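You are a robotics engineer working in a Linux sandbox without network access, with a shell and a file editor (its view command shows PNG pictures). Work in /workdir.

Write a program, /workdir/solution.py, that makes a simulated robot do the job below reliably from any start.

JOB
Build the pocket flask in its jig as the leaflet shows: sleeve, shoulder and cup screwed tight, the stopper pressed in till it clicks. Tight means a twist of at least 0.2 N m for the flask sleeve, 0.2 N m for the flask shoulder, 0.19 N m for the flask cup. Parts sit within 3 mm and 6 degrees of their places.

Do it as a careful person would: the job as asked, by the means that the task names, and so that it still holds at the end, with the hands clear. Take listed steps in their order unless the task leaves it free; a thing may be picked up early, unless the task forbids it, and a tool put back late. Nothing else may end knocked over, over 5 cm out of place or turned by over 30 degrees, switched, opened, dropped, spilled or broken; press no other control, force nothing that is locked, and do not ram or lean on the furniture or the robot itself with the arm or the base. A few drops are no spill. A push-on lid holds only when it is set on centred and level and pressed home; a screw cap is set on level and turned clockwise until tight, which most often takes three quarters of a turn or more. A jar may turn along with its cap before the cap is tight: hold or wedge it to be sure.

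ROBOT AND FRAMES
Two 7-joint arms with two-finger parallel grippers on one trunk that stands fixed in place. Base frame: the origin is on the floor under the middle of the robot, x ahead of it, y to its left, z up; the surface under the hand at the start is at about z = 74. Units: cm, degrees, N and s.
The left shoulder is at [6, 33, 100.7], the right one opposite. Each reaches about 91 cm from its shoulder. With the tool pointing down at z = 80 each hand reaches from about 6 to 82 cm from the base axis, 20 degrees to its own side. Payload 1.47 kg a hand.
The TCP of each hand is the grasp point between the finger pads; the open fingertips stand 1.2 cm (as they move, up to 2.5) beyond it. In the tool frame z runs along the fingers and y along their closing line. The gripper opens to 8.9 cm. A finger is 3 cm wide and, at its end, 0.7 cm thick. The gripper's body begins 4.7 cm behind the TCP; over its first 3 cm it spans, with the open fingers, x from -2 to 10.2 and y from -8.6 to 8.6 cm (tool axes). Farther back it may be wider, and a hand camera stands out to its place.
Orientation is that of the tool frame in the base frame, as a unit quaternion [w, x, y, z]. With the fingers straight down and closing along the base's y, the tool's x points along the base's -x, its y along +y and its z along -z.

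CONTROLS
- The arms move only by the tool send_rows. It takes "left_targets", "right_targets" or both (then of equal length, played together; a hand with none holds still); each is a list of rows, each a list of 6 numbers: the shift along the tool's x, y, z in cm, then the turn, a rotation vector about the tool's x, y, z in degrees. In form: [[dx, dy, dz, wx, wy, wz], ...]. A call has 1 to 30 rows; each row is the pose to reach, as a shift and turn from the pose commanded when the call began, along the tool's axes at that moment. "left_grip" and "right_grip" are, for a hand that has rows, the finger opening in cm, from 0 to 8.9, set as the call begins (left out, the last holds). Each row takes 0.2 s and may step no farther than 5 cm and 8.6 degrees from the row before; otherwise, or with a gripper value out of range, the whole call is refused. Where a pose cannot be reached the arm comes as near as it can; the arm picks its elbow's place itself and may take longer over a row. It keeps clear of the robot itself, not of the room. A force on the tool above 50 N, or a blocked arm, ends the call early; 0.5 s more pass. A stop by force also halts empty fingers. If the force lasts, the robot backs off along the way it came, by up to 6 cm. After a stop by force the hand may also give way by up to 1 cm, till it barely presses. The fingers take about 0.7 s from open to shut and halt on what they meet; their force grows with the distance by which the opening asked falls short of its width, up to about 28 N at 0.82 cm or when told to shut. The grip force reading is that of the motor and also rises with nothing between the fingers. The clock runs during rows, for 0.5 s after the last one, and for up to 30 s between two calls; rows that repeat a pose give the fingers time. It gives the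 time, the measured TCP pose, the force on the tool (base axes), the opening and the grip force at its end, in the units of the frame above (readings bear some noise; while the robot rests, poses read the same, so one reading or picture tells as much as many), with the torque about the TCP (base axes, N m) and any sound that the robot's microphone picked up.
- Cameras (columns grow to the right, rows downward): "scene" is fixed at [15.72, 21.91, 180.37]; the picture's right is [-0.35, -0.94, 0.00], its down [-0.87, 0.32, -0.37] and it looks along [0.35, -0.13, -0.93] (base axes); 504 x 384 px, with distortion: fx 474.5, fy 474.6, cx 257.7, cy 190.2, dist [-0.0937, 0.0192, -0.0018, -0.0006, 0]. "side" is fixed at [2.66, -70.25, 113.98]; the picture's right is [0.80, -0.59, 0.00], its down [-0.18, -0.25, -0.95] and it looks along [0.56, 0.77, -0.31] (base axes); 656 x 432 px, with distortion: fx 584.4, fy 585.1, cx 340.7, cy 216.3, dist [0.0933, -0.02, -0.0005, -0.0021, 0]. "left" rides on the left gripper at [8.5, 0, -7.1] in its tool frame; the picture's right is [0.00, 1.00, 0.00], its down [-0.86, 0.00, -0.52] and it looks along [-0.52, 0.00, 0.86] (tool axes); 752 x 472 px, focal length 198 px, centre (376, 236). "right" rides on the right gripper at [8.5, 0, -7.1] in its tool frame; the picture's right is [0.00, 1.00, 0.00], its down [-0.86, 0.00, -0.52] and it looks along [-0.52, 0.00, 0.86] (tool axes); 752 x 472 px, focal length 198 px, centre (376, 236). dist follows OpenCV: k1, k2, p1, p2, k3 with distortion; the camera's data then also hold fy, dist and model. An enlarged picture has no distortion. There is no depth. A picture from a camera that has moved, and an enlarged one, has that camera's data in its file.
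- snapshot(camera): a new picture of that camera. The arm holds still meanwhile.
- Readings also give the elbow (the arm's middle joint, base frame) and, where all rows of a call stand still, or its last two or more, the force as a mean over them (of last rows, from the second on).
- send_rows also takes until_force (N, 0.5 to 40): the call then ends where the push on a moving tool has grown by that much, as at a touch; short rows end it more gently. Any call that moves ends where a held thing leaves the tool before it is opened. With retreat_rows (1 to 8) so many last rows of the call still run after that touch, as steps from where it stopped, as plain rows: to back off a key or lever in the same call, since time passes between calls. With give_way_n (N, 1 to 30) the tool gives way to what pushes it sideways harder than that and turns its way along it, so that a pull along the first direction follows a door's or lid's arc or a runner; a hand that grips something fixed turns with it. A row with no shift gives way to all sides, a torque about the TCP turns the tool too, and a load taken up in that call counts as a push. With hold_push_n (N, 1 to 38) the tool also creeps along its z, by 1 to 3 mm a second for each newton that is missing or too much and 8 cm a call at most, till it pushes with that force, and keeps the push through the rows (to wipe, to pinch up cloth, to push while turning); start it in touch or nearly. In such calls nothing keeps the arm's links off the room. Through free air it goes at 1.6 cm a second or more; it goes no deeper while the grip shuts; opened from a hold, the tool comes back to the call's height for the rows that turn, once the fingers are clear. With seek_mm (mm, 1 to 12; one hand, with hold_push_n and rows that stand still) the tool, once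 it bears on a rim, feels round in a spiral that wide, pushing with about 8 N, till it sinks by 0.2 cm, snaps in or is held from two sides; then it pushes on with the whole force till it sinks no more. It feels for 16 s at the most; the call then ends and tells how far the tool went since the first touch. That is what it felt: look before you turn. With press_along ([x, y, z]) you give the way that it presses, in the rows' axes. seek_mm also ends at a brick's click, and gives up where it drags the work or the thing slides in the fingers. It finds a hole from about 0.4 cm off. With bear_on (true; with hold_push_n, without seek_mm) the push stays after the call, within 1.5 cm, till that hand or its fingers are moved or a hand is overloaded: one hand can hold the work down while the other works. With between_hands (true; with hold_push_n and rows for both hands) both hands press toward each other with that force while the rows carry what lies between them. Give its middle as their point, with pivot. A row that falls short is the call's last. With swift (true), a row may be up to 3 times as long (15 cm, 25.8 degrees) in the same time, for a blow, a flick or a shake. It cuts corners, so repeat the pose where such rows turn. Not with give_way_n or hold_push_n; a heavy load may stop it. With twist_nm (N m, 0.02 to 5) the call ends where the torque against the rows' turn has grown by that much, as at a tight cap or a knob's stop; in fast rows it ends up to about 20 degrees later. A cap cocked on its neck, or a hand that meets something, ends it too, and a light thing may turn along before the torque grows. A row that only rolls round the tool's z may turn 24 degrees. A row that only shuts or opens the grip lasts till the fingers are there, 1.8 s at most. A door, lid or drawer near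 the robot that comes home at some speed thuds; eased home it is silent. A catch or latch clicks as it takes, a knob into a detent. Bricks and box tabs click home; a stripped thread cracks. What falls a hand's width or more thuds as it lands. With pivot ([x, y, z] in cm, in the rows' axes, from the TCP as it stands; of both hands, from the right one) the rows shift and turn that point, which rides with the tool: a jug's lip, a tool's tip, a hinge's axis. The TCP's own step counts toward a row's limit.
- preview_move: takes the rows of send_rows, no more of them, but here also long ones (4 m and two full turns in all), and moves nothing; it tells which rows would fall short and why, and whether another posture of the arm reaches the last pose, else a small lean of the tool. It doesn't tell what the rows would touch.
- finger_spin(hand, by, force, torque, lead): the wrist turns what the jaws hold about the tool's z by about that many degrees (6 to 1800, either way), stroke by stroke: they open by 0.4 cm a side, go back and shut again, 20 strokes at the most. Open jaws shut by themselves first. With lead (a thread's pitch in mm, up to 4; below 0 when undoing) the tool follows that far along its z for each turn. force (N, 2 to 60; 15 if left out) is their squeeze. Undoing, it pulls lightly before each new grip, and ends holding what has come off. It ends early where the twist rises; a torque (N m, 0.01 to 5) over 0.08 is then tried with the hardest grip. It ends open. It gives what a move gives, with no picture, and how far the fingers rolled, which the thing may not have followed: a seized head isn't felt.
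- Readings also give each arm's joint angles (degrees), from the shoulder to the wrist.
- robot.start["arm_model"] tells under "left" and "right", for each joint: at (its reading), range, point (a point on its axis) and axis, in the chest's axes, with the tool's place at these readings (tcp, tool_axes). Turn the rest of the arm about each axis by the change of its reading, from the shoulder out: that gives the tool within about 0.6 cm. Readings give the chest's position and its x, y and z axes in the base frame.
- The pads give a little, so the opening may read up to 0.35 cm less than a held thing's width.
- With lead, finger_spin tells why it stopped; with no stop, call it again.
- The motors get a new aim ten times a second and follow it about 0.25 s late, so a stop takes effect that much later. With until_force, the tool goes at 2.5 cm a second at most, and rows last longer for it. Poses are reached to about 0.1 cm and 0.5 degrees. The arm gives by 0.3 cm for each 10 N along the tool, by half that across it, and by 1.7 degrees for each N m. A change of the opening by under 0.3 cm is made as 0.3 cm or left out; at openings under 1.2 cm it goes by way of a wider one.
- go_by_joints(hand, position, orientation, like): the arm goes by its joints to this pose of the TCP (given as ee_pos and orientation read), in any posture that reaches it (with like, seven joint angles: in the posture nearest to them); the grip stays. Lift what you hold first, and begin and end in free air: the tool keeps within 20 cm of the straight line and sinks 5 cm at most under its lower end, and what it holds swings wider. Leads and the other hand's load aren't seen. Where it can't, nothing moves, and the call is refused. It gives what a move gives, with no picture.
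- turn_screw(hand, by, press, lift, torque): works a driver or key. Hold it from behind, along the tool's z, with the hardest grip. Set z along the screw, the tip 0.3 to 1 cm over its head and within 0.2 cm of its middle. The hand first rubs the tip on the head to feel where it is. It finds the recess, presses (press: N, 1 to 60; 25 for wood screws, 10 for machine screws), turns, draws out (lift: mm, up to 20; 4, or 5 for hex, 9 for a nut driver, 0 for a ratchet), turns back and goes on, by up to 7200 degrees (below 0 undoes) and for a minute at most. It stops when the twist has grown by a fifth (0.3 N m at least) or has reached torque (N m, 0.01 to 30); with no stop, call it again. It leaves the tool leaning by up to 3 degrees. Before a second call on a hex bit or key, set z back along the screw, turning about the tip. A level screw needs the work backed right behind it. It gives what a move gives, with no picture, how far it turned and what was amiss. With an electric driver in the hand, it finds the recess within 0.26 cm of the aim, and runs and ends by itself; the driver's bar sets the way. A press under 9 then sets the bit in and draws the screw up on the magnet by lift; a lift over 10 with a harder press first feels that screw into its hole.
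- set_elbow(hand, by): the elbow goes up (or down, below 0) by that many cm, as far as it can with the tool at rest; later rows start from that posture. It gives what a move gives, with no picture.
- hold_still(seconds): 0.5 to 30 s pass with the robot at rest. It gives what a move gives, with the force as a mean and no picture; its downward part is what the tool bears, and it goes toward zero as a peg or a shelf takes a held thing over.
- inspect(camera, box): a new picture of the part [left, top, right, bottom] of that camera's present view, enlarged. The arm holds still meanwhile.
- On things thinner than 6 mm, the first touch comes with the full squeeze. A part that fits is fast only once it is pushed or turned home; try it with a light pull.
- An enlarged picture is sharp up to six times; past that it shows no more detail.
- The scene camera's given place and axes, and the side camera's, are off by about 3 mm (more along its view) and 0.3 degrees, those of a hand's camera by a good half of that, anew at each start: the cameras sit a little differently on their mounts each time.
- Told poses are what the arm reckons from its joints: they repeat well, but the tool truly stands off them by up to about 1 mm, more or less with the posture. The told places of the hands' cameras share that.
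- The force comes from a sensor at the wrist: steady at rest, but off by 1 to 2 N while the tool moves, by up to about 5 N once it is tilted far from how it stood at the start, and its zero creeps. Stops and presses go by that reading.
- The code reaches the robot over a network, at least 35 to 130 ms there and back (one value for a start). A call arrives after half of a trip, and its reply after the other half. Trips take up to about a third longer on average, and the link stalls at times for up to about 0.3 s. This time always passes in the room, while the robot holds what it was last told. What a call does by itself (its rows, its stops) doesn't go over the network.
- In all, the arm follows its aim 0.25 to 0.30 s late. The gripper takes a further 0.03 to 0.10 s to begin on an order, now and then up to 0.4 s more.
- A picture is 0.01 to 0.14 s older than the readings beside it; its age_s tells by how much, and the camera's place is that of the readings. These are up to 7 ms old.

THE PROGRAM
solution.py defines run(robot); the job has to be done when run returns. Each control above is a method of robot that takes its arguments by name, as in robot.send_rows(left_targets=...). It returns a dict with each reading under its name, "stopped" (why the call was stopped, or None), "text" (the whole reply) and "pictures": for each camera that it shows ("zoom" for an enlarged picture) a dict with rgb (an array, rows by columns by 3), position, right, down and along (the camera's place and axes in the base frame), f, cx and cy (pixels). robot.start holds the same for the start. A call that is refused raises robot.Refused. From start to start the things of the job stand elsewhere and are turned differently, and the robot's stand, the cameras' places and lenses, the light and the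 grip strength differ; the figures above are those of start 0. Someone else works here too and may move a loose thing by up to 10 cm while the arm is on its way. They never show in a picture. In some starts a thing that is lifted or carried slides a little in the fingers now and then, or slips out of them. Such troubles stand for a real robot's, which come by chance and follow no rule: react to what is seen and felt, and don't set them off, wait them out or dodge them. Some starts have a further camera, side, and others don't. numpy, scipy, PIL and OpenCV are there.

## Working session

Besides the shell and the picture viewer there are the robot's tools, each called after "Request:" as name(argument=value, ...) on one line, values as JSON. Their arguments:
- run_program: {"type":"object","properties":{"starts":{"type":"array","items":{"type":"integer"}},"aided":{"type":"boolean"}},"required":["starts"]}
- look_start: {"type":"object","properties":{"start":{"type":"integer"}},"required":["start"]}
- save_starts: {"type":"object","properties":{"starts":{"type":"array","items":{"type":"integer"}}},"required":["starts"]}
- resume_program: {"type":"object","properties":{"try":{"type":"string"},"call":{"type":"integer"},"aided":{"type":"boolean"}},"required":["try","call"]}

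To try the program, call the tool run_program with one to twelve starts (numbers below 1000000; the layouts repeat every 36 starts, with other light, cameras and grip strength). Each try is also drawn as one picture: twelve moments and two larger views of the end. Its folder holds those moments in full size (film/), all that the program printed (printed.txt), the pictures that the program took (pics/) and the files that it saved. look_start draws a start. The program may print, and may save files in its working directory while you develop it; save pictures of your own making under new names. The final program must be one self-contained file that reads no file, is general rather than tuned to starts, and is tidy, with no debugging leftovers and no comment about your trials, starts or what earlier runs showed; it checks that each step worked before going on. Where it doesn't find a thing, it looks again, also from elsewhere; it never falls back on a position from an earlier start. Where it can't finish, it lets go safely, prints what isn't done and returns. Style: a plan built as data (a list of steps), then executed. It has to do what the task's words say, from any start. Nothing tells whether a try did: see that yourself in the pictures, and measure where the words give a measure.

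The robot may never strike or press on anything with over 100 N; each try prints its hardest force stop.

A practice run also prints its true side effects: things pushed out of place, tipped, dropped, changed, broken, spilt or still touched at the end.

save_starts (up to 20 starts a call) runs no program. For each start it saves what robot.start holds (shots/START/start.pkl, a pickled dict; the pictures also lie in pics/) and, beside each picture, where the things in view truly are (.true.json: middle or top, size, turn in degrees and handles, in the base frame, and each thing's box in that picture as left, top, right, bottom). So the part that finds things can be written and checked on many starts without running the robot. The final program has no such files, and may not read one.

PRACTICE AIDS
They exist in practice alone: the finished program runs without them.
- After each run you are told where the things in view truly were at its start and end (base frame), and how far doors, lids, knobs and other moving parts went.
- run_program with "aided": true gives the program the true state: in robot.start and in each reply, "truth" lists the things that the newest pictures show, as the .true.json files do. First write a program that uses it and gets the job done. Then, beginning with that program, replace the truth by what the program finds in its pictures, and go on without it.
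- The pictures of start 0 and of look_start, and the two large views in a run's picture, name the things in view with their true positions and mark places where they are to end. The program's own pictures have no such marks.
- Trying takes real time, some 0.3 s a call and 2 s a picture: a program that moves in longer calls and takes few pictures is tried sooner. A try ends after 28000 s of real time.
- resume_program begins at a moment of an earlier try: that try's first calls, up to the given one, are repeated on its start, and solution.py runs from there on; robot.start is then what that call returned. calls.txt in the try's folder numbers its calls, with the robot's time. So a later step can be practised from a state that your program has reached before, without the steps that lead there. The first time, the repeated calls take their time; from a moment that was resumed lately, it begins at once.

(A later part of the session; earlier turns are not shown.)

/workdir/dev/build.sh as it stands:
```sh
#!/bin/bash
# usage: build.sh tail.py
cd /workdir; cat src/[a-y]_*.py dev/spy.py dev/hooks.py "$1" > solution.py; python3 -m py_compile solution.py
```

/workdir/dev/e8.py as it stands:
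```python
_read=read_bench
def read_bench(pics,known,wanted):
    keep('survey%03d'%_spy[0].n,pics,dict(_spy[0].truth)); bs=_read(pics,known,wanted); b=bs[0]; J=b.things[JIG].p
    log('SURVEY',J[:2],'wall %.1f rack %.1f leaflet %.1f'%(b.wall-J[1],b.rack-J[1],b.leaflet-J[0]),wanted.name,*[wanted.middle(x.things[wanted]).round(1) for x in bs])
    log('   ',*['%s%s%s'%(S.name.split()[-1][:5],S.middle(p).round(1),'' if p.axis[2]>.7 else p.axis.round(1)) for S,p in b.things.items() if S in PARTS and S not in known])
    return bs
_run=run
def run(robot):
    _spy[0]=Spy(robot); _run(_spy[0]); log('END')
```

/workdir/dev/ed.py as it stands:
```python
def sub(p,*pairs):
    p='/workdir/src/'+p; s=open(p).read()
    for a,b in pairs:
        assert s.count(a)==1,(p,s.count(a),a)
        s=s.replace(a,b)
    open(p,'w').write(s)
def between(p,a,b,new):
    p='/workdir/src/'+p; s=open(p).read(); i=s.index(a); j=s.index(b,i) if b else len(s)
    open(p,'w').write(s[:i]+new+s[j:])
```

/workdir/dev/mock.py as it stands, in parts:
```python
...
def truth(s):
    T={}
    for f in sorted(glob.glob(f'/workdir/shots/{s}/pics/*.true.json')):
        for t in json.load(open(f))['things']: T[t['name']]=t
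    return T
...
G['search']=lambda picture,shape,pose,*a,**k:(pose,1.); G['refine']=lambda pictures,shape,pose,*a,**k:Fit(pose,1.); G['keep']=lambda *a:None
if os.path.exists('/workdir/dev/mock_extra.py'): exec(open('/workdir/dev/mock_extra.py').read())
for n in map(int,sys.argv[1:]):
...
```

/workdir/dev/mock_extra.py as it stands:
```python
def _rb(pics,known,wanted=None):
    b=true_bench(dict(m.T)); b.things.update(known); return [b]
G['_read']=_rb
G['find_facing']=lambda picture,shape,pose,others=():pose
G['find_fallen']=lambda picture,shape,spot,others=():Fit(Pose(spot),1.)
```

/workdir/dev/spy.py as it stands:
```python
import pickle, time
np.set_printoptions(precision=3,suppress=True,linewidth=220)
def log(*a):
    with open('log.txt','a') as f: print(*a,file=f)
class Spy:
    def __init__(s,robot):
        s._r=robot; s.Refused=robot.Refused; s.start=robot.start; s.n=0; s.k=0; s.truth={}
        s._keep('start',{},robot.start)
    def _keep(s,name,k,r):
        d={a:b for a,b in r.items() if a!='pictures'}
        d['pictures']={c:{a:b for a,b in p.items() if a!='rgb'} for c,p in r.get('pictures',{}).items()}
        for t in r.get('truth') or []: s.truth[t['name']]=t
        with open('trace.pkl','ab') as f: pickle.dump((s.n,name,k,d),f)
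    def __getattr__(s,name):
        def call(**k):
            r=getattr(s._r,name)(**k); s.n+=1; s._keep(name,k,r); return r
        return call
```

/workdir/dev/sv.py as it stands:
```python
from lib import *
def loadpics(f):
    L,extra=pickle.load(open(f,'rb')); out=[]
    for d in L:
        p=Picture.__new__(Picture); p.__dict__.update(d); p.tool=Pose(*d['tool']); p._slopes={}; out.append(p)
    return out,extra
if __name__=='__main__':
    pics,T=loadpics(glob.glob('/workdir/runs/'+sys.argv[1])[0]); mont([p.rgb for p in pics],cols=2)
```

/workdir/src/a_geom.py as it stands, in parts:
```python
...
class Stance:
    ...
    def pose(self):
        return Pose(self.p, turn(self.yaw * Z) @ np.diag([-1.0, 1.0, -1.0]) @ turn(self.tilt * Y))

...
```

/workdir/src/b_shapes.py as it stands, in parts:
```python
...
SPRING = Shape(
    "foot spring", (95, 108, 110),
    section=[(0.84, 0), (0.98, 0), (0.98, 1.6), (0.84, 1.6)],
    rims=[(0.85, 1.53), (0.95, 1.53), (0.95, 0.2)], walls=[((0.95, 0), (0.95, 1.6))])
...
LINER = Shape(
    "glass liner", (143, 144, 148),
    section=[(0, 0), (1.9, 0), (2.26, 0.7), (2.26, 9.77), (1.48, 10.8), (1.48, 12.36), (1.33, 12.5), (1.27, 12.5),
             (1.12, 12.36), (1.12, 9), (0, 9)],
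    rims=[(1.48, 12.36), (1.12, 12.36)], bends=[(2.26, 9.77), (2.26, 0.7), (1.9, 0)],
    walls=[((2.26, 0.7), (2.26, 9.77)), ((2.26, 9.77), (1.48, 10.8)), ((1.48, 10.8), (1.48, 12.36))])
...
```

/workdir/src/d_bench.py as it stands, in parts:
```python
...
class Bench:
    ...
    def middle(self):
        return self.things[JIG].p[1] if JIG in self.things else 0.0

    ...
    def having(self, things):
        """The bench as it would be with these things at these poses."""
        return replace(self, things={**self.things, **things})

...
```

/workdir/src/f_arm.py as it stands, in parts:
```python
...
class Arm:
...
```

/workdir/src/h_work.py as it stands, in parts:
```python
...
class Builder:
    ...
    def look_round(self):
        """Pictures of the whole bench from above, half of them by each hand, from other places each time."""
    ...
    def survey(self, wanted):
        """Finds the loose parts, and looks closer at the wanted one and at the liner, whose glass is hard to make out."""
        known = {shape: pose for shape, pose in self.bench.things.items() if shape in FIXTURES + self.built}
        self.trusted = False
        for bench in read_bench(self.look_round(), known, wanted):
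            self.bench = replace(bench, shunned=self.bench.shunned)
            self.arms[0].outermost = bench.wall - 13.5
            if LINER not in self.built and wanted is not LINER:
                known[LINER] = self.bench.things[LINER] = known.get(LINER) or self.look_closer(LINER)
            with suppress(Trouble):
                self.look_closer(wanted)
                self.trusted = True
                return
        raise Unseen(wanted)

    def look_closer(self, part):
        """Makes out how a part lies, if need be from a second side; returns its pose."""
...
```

```bash
cd /workdir; cat > /tmp/p.py <<'E'
import sys; sys.path.insert(0,'/workdir/dev')
from ed import *
between('h_work.py','        for bench in read_bench(','            with suppress(Trouble):\n                self.look_closer(wanted)','''        benches = [replace(bench, shunned=self.bench.shunned) for bench in read_bench(self.look_round(), known, wanted)]
        self.bench, self.arms[0].outermost = benches[0], benches[0].wall - 13.5
        liner = {} if LINER in known or wanted is LINER else {LINER: self.look_closer(LINER)}
        for bench in benches:
            self.bench = bench.having(liner)
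''')
E
python3 /tmp/p.py; cp dev/e8.py dev/e12.py; cat >> dev/e12.py <<'E'
# practice only: lets parts go on the way, to exercise the recovery
_S=dict(rng=None,due=None,done=set(),b=None)
_pick=Builder.pick
def pick(s,way):
    _pick(s,way); part=way.step.part; _S['b']=s
    if _S['rng'] is None: _S['rng']=np.random.default_rng(int(abs(s.robot.start['left_ee_pos'][0])*1000)+7)
    r=_S['rng']; _S['due']=None
    if part not in _S['done'] and not way.step.fallen:
        _S['done'].add(part)
        if r.random()<(.25 if part.long else .45): _S['due']=r.uniform(.2,3.2)
Builder.pick=pick
_send=Arm.send
def send(a,poses,grip=None,**o):
    s=_S['b']
    if _S['due'] is None or s.holder is not a or grip is not None or 'hold_push_n' in o or o.get('until_force',5)!=5:
        _S['due']=None
        return _send(a,poses,grip,**o)
    k=int(_S['due']/.2)
    if k>=len(poses)-2: _S['due']=max(_S['due']-.2*len(poses),0); return _send(a,poses,grip,**o)
    _S['due']=None; w=a.opening; step=s.load
    if k>2: _send(a,poses[:k-2],None,**o)
    k=max(k-2,0); _send(a,poses[k:k+4],step.width+1.0); s.note('SLIP',step.part.name,(a.pose@s.grasp).p.round(1))
    _send(a,[a.aim]*4,w if step.soft else step.width-.9)
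    if step.soft: return _send(a,poses[k+4:] or poses[-1:],None,**o)
    return 'injected: the held thing left the tool'
Arm.send=send
_recover=Builder.recover
def recover(s,step):
    try: _recover(s,step)
    finally:
        t=s.robot.truth.get(step.part.name if step.part is not LINER else 'slim glass liner')
        if t: s.note('WHERE',step.part.name,t['centre'],'tilt',t['tilt'])
Builder.recover=recover
E
dev/build.sh dev/e8.py; MK=b python3 dev/mock.py 1 29 30 33 2>&1 | tail -5; dev/build.sh dev/e12.py
```

```text
1 calls 228 rows 1933 swings 11 21s      END
29 calls 242 rows 2062 swings 12 16s      END
30 calls 223 rows 1876 swings 10 14s      END
33 calls 240 rows 2034 swings 10 16s elbow -12.7(liner:ask/let_go)     END
```

```bash
cd /workdir/dev; cat > g2.py <<'E'
from sv import *
for f in sorted(glob.glob('/workdir/runs/028_start0/survey*.pkl'))[:3]:
    pics,T=loadpics(f); t=time.time(); bs=read_bench(pics,{},SPRING); print(T['foot spring']['centre'],[SPRING.middle(b.things[SPRING])[:2].round(0).tolist() for b in bs],'%.0fs'%(time.time()-t))
E
python3 g2.py; cd ..; MK=b python3 dev/mock.py 3 2>&1 | tail -5; grep "SLIP\|TROUB\|WHERE" /tmp/mockb/log.txt | head -8
```

```text
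[58.2, 52.0, 75.0] [[58.0, 25.0], [58.0, 52.0], [61.0, 22.0], [72.0, 62.0], [62.0, 62.0]] 10s
[58.2, 52.0, 75.0] [[58.0, 52.0], [61.0, 22.0], [39.0, -1.0], [44.0, 0.0], [39.0, -38.0]] 10s
[48.8, 54.5, 75.0] [[60.0, 22.0], [49.0, 55.0], [39.0, -1.0], [58.0, 25.0], [44.0, 62.0]] 10s
3 calls 255 rows 2203 swings 13 17s      END
 [100 0s] SLIP liner cushion [50.4 -3.1 81.5]
 [101 0s] TROUBLE liner cushion injected: the held thing left the tool
 [103 0s] WHERE liner cushion [38.1, 37.3, 75.1] tilt 0
 [218 0s] SLIP flask shoulder [51.4 -1.  93.3]
 [219 0s] TROUBLE flask shoulder injected: the held thing left the tool
 [223 0s] WHERE flask shoulder [34.7, -27.7, 76.0] tilt 0
 [266 0s] SLIP flask stopper [ 47.7 -18.3  84.1]
 [267 0s] TROUBLE flask stopper injected: the held thing left the tool
```

Request:
run_program(starts=[180,182,183,185,187,190,191,196,200,204,207,215], aided=true)

```text
start 180: the program ran to its end; ended at 2347 s after 863 calls; force stops 0; side effects: none; picture: runs/029_start180/film.png
truly, at the start (base frame, cm): flask foot middle [37.0, 34.3, 75.6], turned 117.0 degrees; foot spring middle [69.8, 6.1, 74.8], turned 68.0 degrees; liner cushion middle [42.9, 25.8, 75.1], turned 94.0 degrees; slim glass liner middle [39.7, -7.7, 80.2], turned 60.0 degrees; spacer ring middle [40.5, 46.5, 74.6], turned 94.0 degrees; neck seal middle [66.1, -26.5, 74.4], turned -11.0 degrees; carrying ring middle [62.5, -15.6, 76.3], turned -90.0 degrees; inner beaker middle [49.5, -23.4, 75.3], turned 82.0 degrees; flask sleeve middle [59.3, 38.9, 76.9], turned -173.0 degrees; flask shoulder middle [53.8, -2.3, 76.0], turned 3.0 degrees; flask stopper middle [41.8, -18.6, 75.3], turned -74.0 degrees; flask cup middle [52.4, -10.5, 76.0],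 turned -106.0 degrees; temperature probe middle [45.7, -41.4, 74.7], turned 0.0 degrees; temperature probe middle [37.7, -41.4, 74.7], turned 0.0 degrees; temperature probe middle [41.7, -42.6, 74.7], turned 0.0 degrees; test flask middle [64.5, -45.0, 83.9], turned -90.0 degrees
truly, at the end (base frame, cm): flask foot middle [56.5, 9.0, 76.8], turned 88.0 degrees; foot spring middle [56.6, 9.0, 77.6], turned 63.0 degrees; liner cushion middle [56.6, 9.0, 79.1], turned 109.0 degrees; slim glass liner middle [56.5, 9.0, 85.1], turned 136.0 degrees; spacer ring middle [56.5, 9.0, 89.3], turned 91.0 degrees; neck seal middle [56.5, 9.0, 91.2], turned -19.0 degrees; carrying ring middle [56.5, 8.0, 92.1], turned -90.0 degrees; inner beaker middle [56.5, 9.0, 94.7], turned 83.0 degrees; flask sleeve middle [56.5, 9.0, 84.1], turned 96.0 degrees; flask shoulder middle [56.5, 9.0, 92.0], turned 47.0 degrees; flask stopper middle [56.5, 9.0, 94.1], turned -60.0 degrees; flask cup middle [56.5, 9.0, 94.5], turned 136.0 degrees; test flask middle [64.5, -45.0, 83.9], turned -90.0 degrees; temperature probe middle [45.7, -41.4, 74.7], turned 0.0 degrees; temperature probe middle [49.7, -42.6, 74.7], turned 0.0 degrees; temperature probe middle [53.7, -41.4, 74.7], turned 0.0 degrees
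flask foot: done
foot spring: done
liner cushion: injected: the held thing left the tool
liner cushion: the liner cushion does not show where it was looked for
liner cushion: done
glass liner: injected: the held thing left the tool
glass liner: done
spacer ring: done
flask sleeve: done
neck seal: it does not show between the fingers
neck seal: done
flask shoulder: injected: the held thing left the tool
flask shoulder: done
carrying ring: injected: the held thing left the tool
carrying ring: done
flask stopper: injected: the held thing left the tool
flask stopper: the flask stopper does not show where it was looked for
flask stopper: done
inner beaker: done
flask cup: injected: the held thing left the tool
flask cup: done
The flask is built.

start 182: the program ran to its end; ended at 1950 s after 669 calls; force stops 0; side effects: none; picture: runs/029_start182/film.png
truly, at the start (base frame, cm): flask foot middle [53.6, 4.6, 75.6], turned -120.0 degrees; foot spring middle [85.6, -33.7, 74.8], turned -165.0 degrees; liner cushion middle [52.4, 15.1, 75.1], turned 102.0 degrees; slim glass liner middle [50.5, -11.6, 80.2], turned 141.0 degrees; spacer ring middle [69.3, 3.7, 74.6], turned -99.0 degrees; neck seal middle [49.6, -16.6, 74.4], turned -168.0 degrees; carrying ring middle [72.5, -30.6, 76.3], turned -90.0 degrees; inner beaker middle [57.9, -18.6, 75.3], turned -9.0 degrees; flask sleeve middle [76.9, 21.1, 76.9], turned -33.0 degrees; flask shoulder middle [70.7, -15.0, 76.0], turned 35.0 degrees; flask stopper middle [51.9, -25.9, 75.3], turned -29.0 degrees; flask cup middle [62.8, -27.7, 76.0], turned 11.0 degrees
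truly, at the end (base frame, cm): flask foot middle [66.5, -6.0, 76.8], turned -31.0 degrees; foot spring middle [81.0, -31.1, 75.0], turned 11.0 degrees; liner cushion middle [52.4, 15.1, 75.1], turned 102.0 degrees; slim glass liner middle [50.5, -11.6, 80.2], turned 141.0 degrees; spacer ring middle [69.3, 3.7, 74.6], turned -99.0 degrees; neck seal middle [49.6, -16.6, 74.4], turned -168.0 degrees; carrying ring middle [72.5, -30.6, 76.3], turned -90.0 degrees; inner beaker middle [57.1, -18.8, 75.3], turned 2.0 degrees; flask sleeve middle [76.9, 21.1, 76.9], turned -33.0 degrees; flask shoulder middle [71.2, -15.4, 76.0], turned 38.0 degrees; flask stopper middle [51.9, -25.9, 75.3], turned -29.0 degrees; flask cup middle [62.8, -27.7, 76.0], turned 11.0 degrees; temperature probe middle [47.7, -56.4, 74.7], turned 0.0 degrees; temperature probe middle [51.7, -57.6, 74.7], turned 0.0 degrees; temperature probe middle [55.7, -56.4, 74.7], turned 0.0 degrees; temperature probe middle [59.7, -57.6, 74.7], turned 0.0 degrees
flask foot: injected: the held thing left the tool
flask foot: it cannot be stood up
flask foot: done
foot spring: the fingers do not hold it as meant
foot spring: the fingers do not hold it as meant
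foot spring: the fingers do not hold it as meant
foot spring: the fingers do not hold it as meant
foot spring: injected: the held thing left the tool
foot spring: it cannot be stood up
foot spring: it cannot be stood up
foot spring: it cannot be stood up
foot spring: it cannot be stood up
foot spring: it cannot be stood up
Not done: foot spring, liner cushion, glass liner, spacer ring, flask sleeve, neck seal, flask shoulder, carrying ring, flask stopper, inner beaker, flask cup

start 183: the simulator could not run this start; take another

start 185: the simulator could not run this start; take another

start 187: the simulator could not run this start; take another

start 190: the program ran to its end; ended at 1418 s after 498 calls; force stops 0; side effects: none; picture: runs/029_start190/film.png
truly, at the start (base frame, cm): flask foot middle [46.4, 20.8, 75.6], turned -144.0 degrees; foot spring middle [37.2, 7.6, 74.8], turned 115.0 degrees; liner cushion middle [56.7, 23.6, 75.1], turned -125.0 degrees; slim glass liner middle [68.0, 17.3, 80.2], turned 24.0 degrees; spacer ring middle [58.3, 45.2, 74.6], turned 146.0 degrees; neck seal middle [66.2, 4.0, 74.4], turned 159.0 degrees; carrying ring middle [62.5, -10.6, 76.3], turned -90.0 degrees; inner beaker middle [51.6, -16.7, 75.3], turned -135.0 degrees; flask sleeve middle [43.3, 48.0, 76.9], turned -58.0 degrees; flask shoulder middle [53.9, 2.2, 76.0], turned -166.0 degrees; flask stopper middle [43.6, 4.3, 75.3], turned -83.0 degrees; flask cup middle [46.0, 11.1, 76.0], turned -176.0 degrees; temperature probe middle [45.7, -36.4, 74.7], turned 0.0 degrees; temperature probe middle [53.7, -36.4, 74.7], turned 0.0 degrees; temperature probe middle [37.7, -36.4, 74.7], turned 0.0 degrees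; temperature probe middle [49.7, -37.6, 74.7], turned 0.0 degrees
truly, at the end (base frame, cm): flask foot middle [56.5, 14.0, 76.8], turned -152.0 degrees; foot spring middle [56.5, 13.9, 77.6], turned 76.0 degrees; liner cushion middle [56.5, 14.0, 79.1], turned -129.0 degrees; slim glass liner middle [56.5, 13.9, 85.1], turned 23.0 degrees; spacer ring middle [56.5, 14.0, 89.3], turned 144.0 degrees; neck seal middle [56.5, 14.0, 91.2], turned 162.0 degrees; carrying ring middle [56.5, 13.0, 92.1], turned -89.0 degrees; inner beaker middle [56.6, 14.0, 94.7], turned 71.0 degrees; flask sleeve middle [56.5, 14.0, 84.1], turned -82.0 degrees; flask shoulder middle [56.5, 14.0, 92.0], turned 13.0 degrees; flask stopper middle [56.5, 14.0, 94.1], turned -133.0 degrees; flask cup middle [56.5, 14.0, 94.5], turned -145.0 degrees; test flask middle [64.5, -40.0, 83.9], turned -90.0 degrees; temperature probe middle [45.7, -36.4, 74.7], turned 0.0 degrees; temperature probe middle [49.7, -37.6, 74.7], turned 0.0 degrees; temperature probe middle [41.7, -37.6, 74.7], turned 0.0 degrees
flask foot: done
foot spring: injected: the held thing left the tool
foot spring: done
liner cushion: done
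glass liner: done
spacer ring: done
flask sleeve: done
neck seal: done
flask shoulder: done
carrying ring: done
flask stopper: done
inner beaker: injected: the held thing left the tool
inner beaker: done
flask cup: injected: the held thing left the tool
flask cup: done
The flask is built.

start 191: the program did not end by itself; ended at 58 s after 33 calls; force stops 0; side effects: none; picture: runs/029_start191/film.png
truly, at the start (base frame, cm): flask foot middle [52.4, -4.6, 75.6], turned -175.0 degrees; foot spring middle [65.5, 7.6, 74.8], turned -127.0 degrees; liner cushion middle [41.0, 23.2, 75.1], turned 21.0 degrees; slim glass liner middle [64.5, -10.5, 80.2], turned -30.0 degrees; spacer ring middle [39.8, 5.2, 74.6], turned -85.0 degrees; neck seal middle [33.8, 15.2, 74.4], turned 128.0 degrees; carrying ring middle [57.5, -20.6, 76.3], turned -90.0 degrees; inner beaker middle [31.3, -17.7, 75.3], turned 36.0 degrees; flask sleeve middle [46.9, 34.5, 76.9], turned -36.0 degrees; flask shoulder middle [38.8, -9.0, 76.0], turned -80.0 degrees; flask stopper middle [58.6, -27.9, 75.3], turned -83.0 degrees; flask cup middle [40.7, -22.8, 76.0], turned 160.0 degrees; test flask middle [59.5, -50.0, 83.9], turned -90.0 degrees; temperature probe middle [40.7, -46.4, 74.7], turned 0.0 degrees; temperature probe middle [48.7, -46.4, 74.7], turned 0.0 degrees; temperature probe middle [44.7, -47.6, 74.7], turned 0.0 degrees
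truly, at the end (base frame, cm): flask foot middle [52.4, -4.6, 75.6], turned -175.0 degrees; foot spring middle [65.5, 7.6, 74.8], turned -127.0 degrees; liner cushion middle [41.0, 23.2, 75.1], turned 21.0 degrees; slim glass liner middle [64.5, -10.5, 80.2], turned -30.0 degrees; spacer ring middle [39.8, 5.2, 74.6], turned -85.0 degrees; neck seal middle [33.8, 15.2, 74.4], turned 128.0 degrees; carrying ring middle [57.5, -20.6, 76.3], turned -90.0 degrees; inner beaker middle [31.3, -17.7, 75.3], turned 36.0 degrees; flask sleeve middle [46.9, 34.5, 76.9], turned -36.0 degrees; flask shoulder middle [38.8, -9.0, 76.0], turned -80.0 degrees; flask stopper middle [58.6, -27.9, 75.3], turned -83.0 degrees; flask cup middle [40.7, -22.8, 76.0], turned 160.0 degrees; leaflet middle [79.6, 8.9, 87.3], turned -89.0 degrees

start 196: the program ran to its end; ended at 1740 s after 632 calls; force stops 0; side effects: flask seal on the floor; picture: runs/029_start196/film.png
truly, at the start (base frame, cm): flask foot middle [82.9, 34.7, 75.6], turned 72.0 degrees; foot spring middle [51.3, -23.1, 74.8], turned -100.0 degrees; liner cushion middle [59.7, -2.7, 75.1], turned 49.0 degrees; slim glass liner middle [52.7, 7.7, 80.2], turned 101.0 degrees; spacer ring middle [66.6, 17.5, 74.6], turned -168.0 degrees; neck seal middle [53.6, 38.2, 74.4], turned -114.0 degrees; carrying ring middle [72.5, -15.6, 76.3], turned -90.0 degrees; inner beaker middle [79.6, 9.1, 75.3], turned -157.0 degrees; flask sleeve middle [67.8, 35.7, 76.9], turned -46.0 degrees; flask shoulder middle [62.9, -16.7, 76.0], turned -129.0 degrees; flask stopper middle [55.0, -29.5, 75.3], turned 155.0 degrees; flask cup middle [73.8, -26.0, 76.0], turned -158.0 degrees; temperature probe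 middle [47.7, -41.4, 74.7], turned 0.0 degrees; temperature probe middle [51.7, -42.6, 74.7], turned 0.0 degrees; temperature probe middle [55.7, -41.4, 74.7], turned 0.0 degrees; temperature probe middle [59.7, -42.6, 74.7], turned 0.0 degrees
truly, at the end (base frame, cm): flask foot middle [66.5, 9.0, 76.8], turned 89.0 degrees; foot spring middle [66.5, 9.0, 77.6], turned -162.0 degrees; liner cushion middle [66.5, 9.0, 79.1], turned 46.0 degrees; slim glass liner middle [66.5, 9.0, 85.1], turned 101.0 degrees; spacer ring middle [66.5, 9.0, 89.3], turned -169.0 degrees; neck seal middle [32.2, 50.1, 0.4], turned 83.0 degrees; carrying ring middle [72.5, -15.6, 76.3], turned -90.0 degrees; inner beaker middle [79.6, 9.1, 75.3], turned -157.0 degrees; flask sleeve middle [66.5, 9.0, 84.1], turned -114.0 degrees; flask shoulder middle [62.9, -16.7, 76.0], turned -129.0 degrees; flask stopper middle [55.0, -29.5, 75.3], turned 155.0 degrees; flask cup middle [73.8, -26.0, 76.0], turned -158.0 degrees; temperature probe middle [47.7, -41.4, 74.7], turned 0.0 degrees; temperature probe middle [51.7, -42.6, 74.7], turned 0.0 degrees; temperature probe middle [55.7, -41.4, 74.7], turned 0.0 degrees; temperature probe middle [59.7, -42.6, 74.7], turned 0.0 degrees
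flask foot: done
foot spring: done
liner cushion: done
glass liner: done
spacer ring: done
flask sleeve: injected: the held thing left the tool
flask sleeve: done
neck seal: it does not show on the jig
neck seal: it cannot be stood up
neck seal: it cannot be stood up
neck seal: it cannot be stood up
neck seal: it cannot be stood up
neck seal: the fingers met something beside it
neck seal: it cannot be stood up
neck seal: it cannot be stood up
neck seal: the neck seal does not show where it was looked for
neck seal: it cannot be stood up
Not done: neck seal, flask shoulder, carrying ring, flask stopper, inner beaker, flask cup

start 200: the program ran to its end; ended at 2738 s after 1022 calls; force stops 0; side effects: none; picture: runs/029_start200/film.png
truly, at the start (base frame, cm): flask foot middle [53.6, 17.1, 75.6], turned -92.0 degrees; foot spring middle [74.1, -10.9, 74.8], turned 140.0 degrees; liner cushion middle [65.3, -10.4, 75.1], turned 15.0 degrees; slim glass liner middle [43.7, -4.7, 80.2], turned -4.0 degrees; spacer ring middle [74.9, 13.8, 74.6], turned -87.0 degrees; neck seal middle [60.2, 9.1, 74.4], turned 162.0 degrees; carrying ring middle [67.5, -25.6, 76.3], turned -90.0 degrees; inner beaker middle [45.4, -23.0, 75.3], turned 44.0 degrees; flask sleeve middle [42.4, 25.2, 76.9], turned -56.0 degrees; flask shoulder middle [71.2, 2.3, 76.0], turned 55.0 degrees; flask stopper middle [56.3, -17.2, 75.3], turned -44.0 degrees; flask cup middle [62.5, -35.2, 76.0], turned 43.0 degrees
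truly, at the end (base frame, cm): flask foot middle [61.5, -1.0, 76.8], turned -92.0 degrees; foot spring middle [61.5, -1.0, 77.6], turned 143.0 degrees; liner cushion middle [61.6, -1.0, 79.1], turned 130.0 degrees; slim glass liner middle [61.5, -1.1, 85.1], turned -5.0 degrees; spacer ring middle [61.5, -1.1, 89.3], turned 40.0 degrees; neck seal middle [61.5, -1.1, 91.2], turned 164.0 degrees; carrying ring middle [61.5, -2.0, 92.1], turned -89.0 degrees; inner beaker middle [45.4, -23.0, 75.3], turned 44.0 degrees; flask sleeve middle [61.5, -1.0, 84.1], turned -137.0 degrees; flask shoulder middle [61.5, -1.0, 92.0], turned 25.0 degrees; flask stopper middle [43.1, -12.1, 75.3], turned -178.0 degrees; flask cup middle [62.5, -35.2, 76.0], turned 43.0 degrees; temperature probe middle [42.7, -51.4, 74.7], turned 0.0 degrees; temperature probe middle [50.7, -51.4, 74.7], turned 0.0 degrees; temperature probe middle [46.7, -52.6, 74.7], turned 0.0 degrees; temperature probe middle [54.7, -52.6, 74.7], turned 0.0 degrees
flask foot: injected: the held thing left the tool
flask foot: done
foot spring: done
liner cushion: injected: the held thing left the tool
liner cushion: the fingers met something beside it
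liner cushion: done
glass liner: done
spacer ring: injected: the held thing left the tool
spacer ring: done
flask sleeve: done
neck seal: it sits askew
neck seal: done
flask shoulder: injected: the held thing left the tool
flask shoulder: done
carrying ring: done
flask stopper: injected: the held thing left the tool
flask stopper: the flask stopper does not show where it was looked for
flask stopper: the flask stopper does not show where it was looked for
flask stopper: the flask stopper does not show where it was looked for
flask stopper: the flask stopper does not show where it was looked for
flask stopper: the flask stopper does not show where it was looked for
flask stopper: the flask stopper does not show where it was looked for
flask stopper: the flask stopper does not show where it was looked for
flask stopper: the flask stopper does not show where it was looked for
flask stopper: the flask stopper does not show where it was looked for
Not done: flask stopper, inner beaker, flask cup

start 204: the simulator could not run this start; take another

start 207: the program ran to its end; ended at 1299 s after 495 calls; force stops 0; side effects: none; picture: runs/029_start207/film.png
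truly, at the start (base frame, cm): flask foot middle [57.9, 15.7, 75.6], turned -151.0 degrees; foot spring middle [41.6, -23.9, 74.8], turned 1.0 degrees; liner cushion middle [71.3, -2.3, 75.1], turned -56.0 degrees; slim glass liner middle [50.0, 5.8, 80.2], turned -14.0 degrees; spacer ring middle [44.4, 21.8, 74.6], turned -51.0 degrees; neck seal middle [39.4, 1.7, 74.4], turned -130.0 degrees; carrying ring middle [67.5, -25.6, 76.3], turned -90.0 degrees; inner beaker middle [81.3, -32.4, 75.3], turned 128.0 degrees; flask sleeve middle [71.5, 32.8, 76.9], turned -16.0 degrees; flask shoulder middle [46.6, -15.0, 76.0], turned 76.0 degrees; flask stopper middle [50.9, -6.5, 75.3], turned 3.0 degrees; flask cup middle [60.2, -16.5, 76.0], turned 14.0 degrees
truly, at the end (base frame, cm): flask foot middle [61.5, -1.0, 76.8], turned -150.0 degrees; foot spring middle [61.4, -1.0, 77.6], turned 6.0 degrees; liner cushion middle [61.4, -1.0, 79.1], turned -57.0 degrees; slim glass liner middle [61.4, -1.0, 85.1], turned -13.0 degrees; spacer ring middle [61.5, -1.1, 89.3], turned -58.0 degrees; neck seal middle [61.7, -1.7, 91.2], turned -171.0 degrees; carrying ring middle [67.5, -25.6, 76.3], turned -90.0 degrees; inner beaker middle [81.3, -32.4, 75.3], turned 128.0 degrees; flask sleeve middle [61.5, -1.0, 84.1], turned 82.0 degrees; flask shoulder middle [46.6, -15.0, 76.0], turned 76.0 degrees; flask stopper middle [50.9, -6.5, 75.3], turned 3.0 degrees; flask cup middle [60.2, -16.5, 76.0], turned 14.0 degrees; temperature probe middle [42.7, -51.4, 74.7], turned 0.0 degrees; temperature probe middle [50.7, -51.4, 74.7], turned 0.0 degrees; temperature probe middle [46.7, -52.6, 74.7], turned 0.0 degrees; temperature probe middle [54.7, -52.6, 74.7],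 turned 0.0 degrees
flask foot: done
foot spring: done
liner cushion: done
glass liner: done
spacer ring: done
flask sleeve: done
neck seal: stopped in row 3 (left hand): the held thing left the tool; the commanded pose is now the measured one
neck seal: it sits askew
neck seal: it sits askew
neck seal: it sits askew
neck seal: it sits askew
neck seal: it sits askew
neck seal: it sits askew
neck seal: it sits askew
neck seal: it does not show on the jig
neck seal: it cannot be stood up
Not done: neck seal, flask shoulder, carrying ring, flask stopper, inner beaker, flask cup

start 215: the simulator could not run this start; take another
```

```bash
cd /workdir && wc -l src/*.py && ls runs | tail -30 && cat dev/build.sh dev/final.sh
```

```text
  113 src/a_geom.py
  203 src/b_shapes.py
  215 src/c_fit.py
  103 src/d_bench.py
  185 src/e_survey.py
  232 src/f_arm.py
  248 src/g_ways.py
  551 src/h_work.py
 1850 total
024_start3
024_start4
024_start9
025_start0
026_start145
026_start150
026_start152
026_start156
026_start158
026_start159
026_start162
026_start163
026_start164
026_start166
026_start167
026_start176
027_start166
028_start0
029_start180
029_start182
029_start183
029_start185
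029_start187
029_start190
029_start191
029_start196
029_start200
029_start204
029_start207
029_start215
#!/bin/bash
# usage: build.sh tail.py
cd /workdir; cat src/[a-y]_*.py dev/spy.py dev/hooks.py "$1" > solution.py; python3 -m py_compile solution.py
#!/bin/bash
# the clean program: no notes, no peeks
cd /workdir; python3 - <<'P'
import glob,re
parts=[open(f).read().strip('\n') for f in sorted(glob.glob('/workdir/src/[a-y]_*.py'))]
text='\n\n\n'.join(parts)+'\n'
text=''.join(l for l in text.splitlines(True) if not re.match(r'\s*self\.(note|peek)\(',l))
open('/workdir/solution.py','w').write(text)
P
python3 -m py_compile solution.py; python3 -m pyflakes solution.py 2>/dev/null; wc solution.py
```

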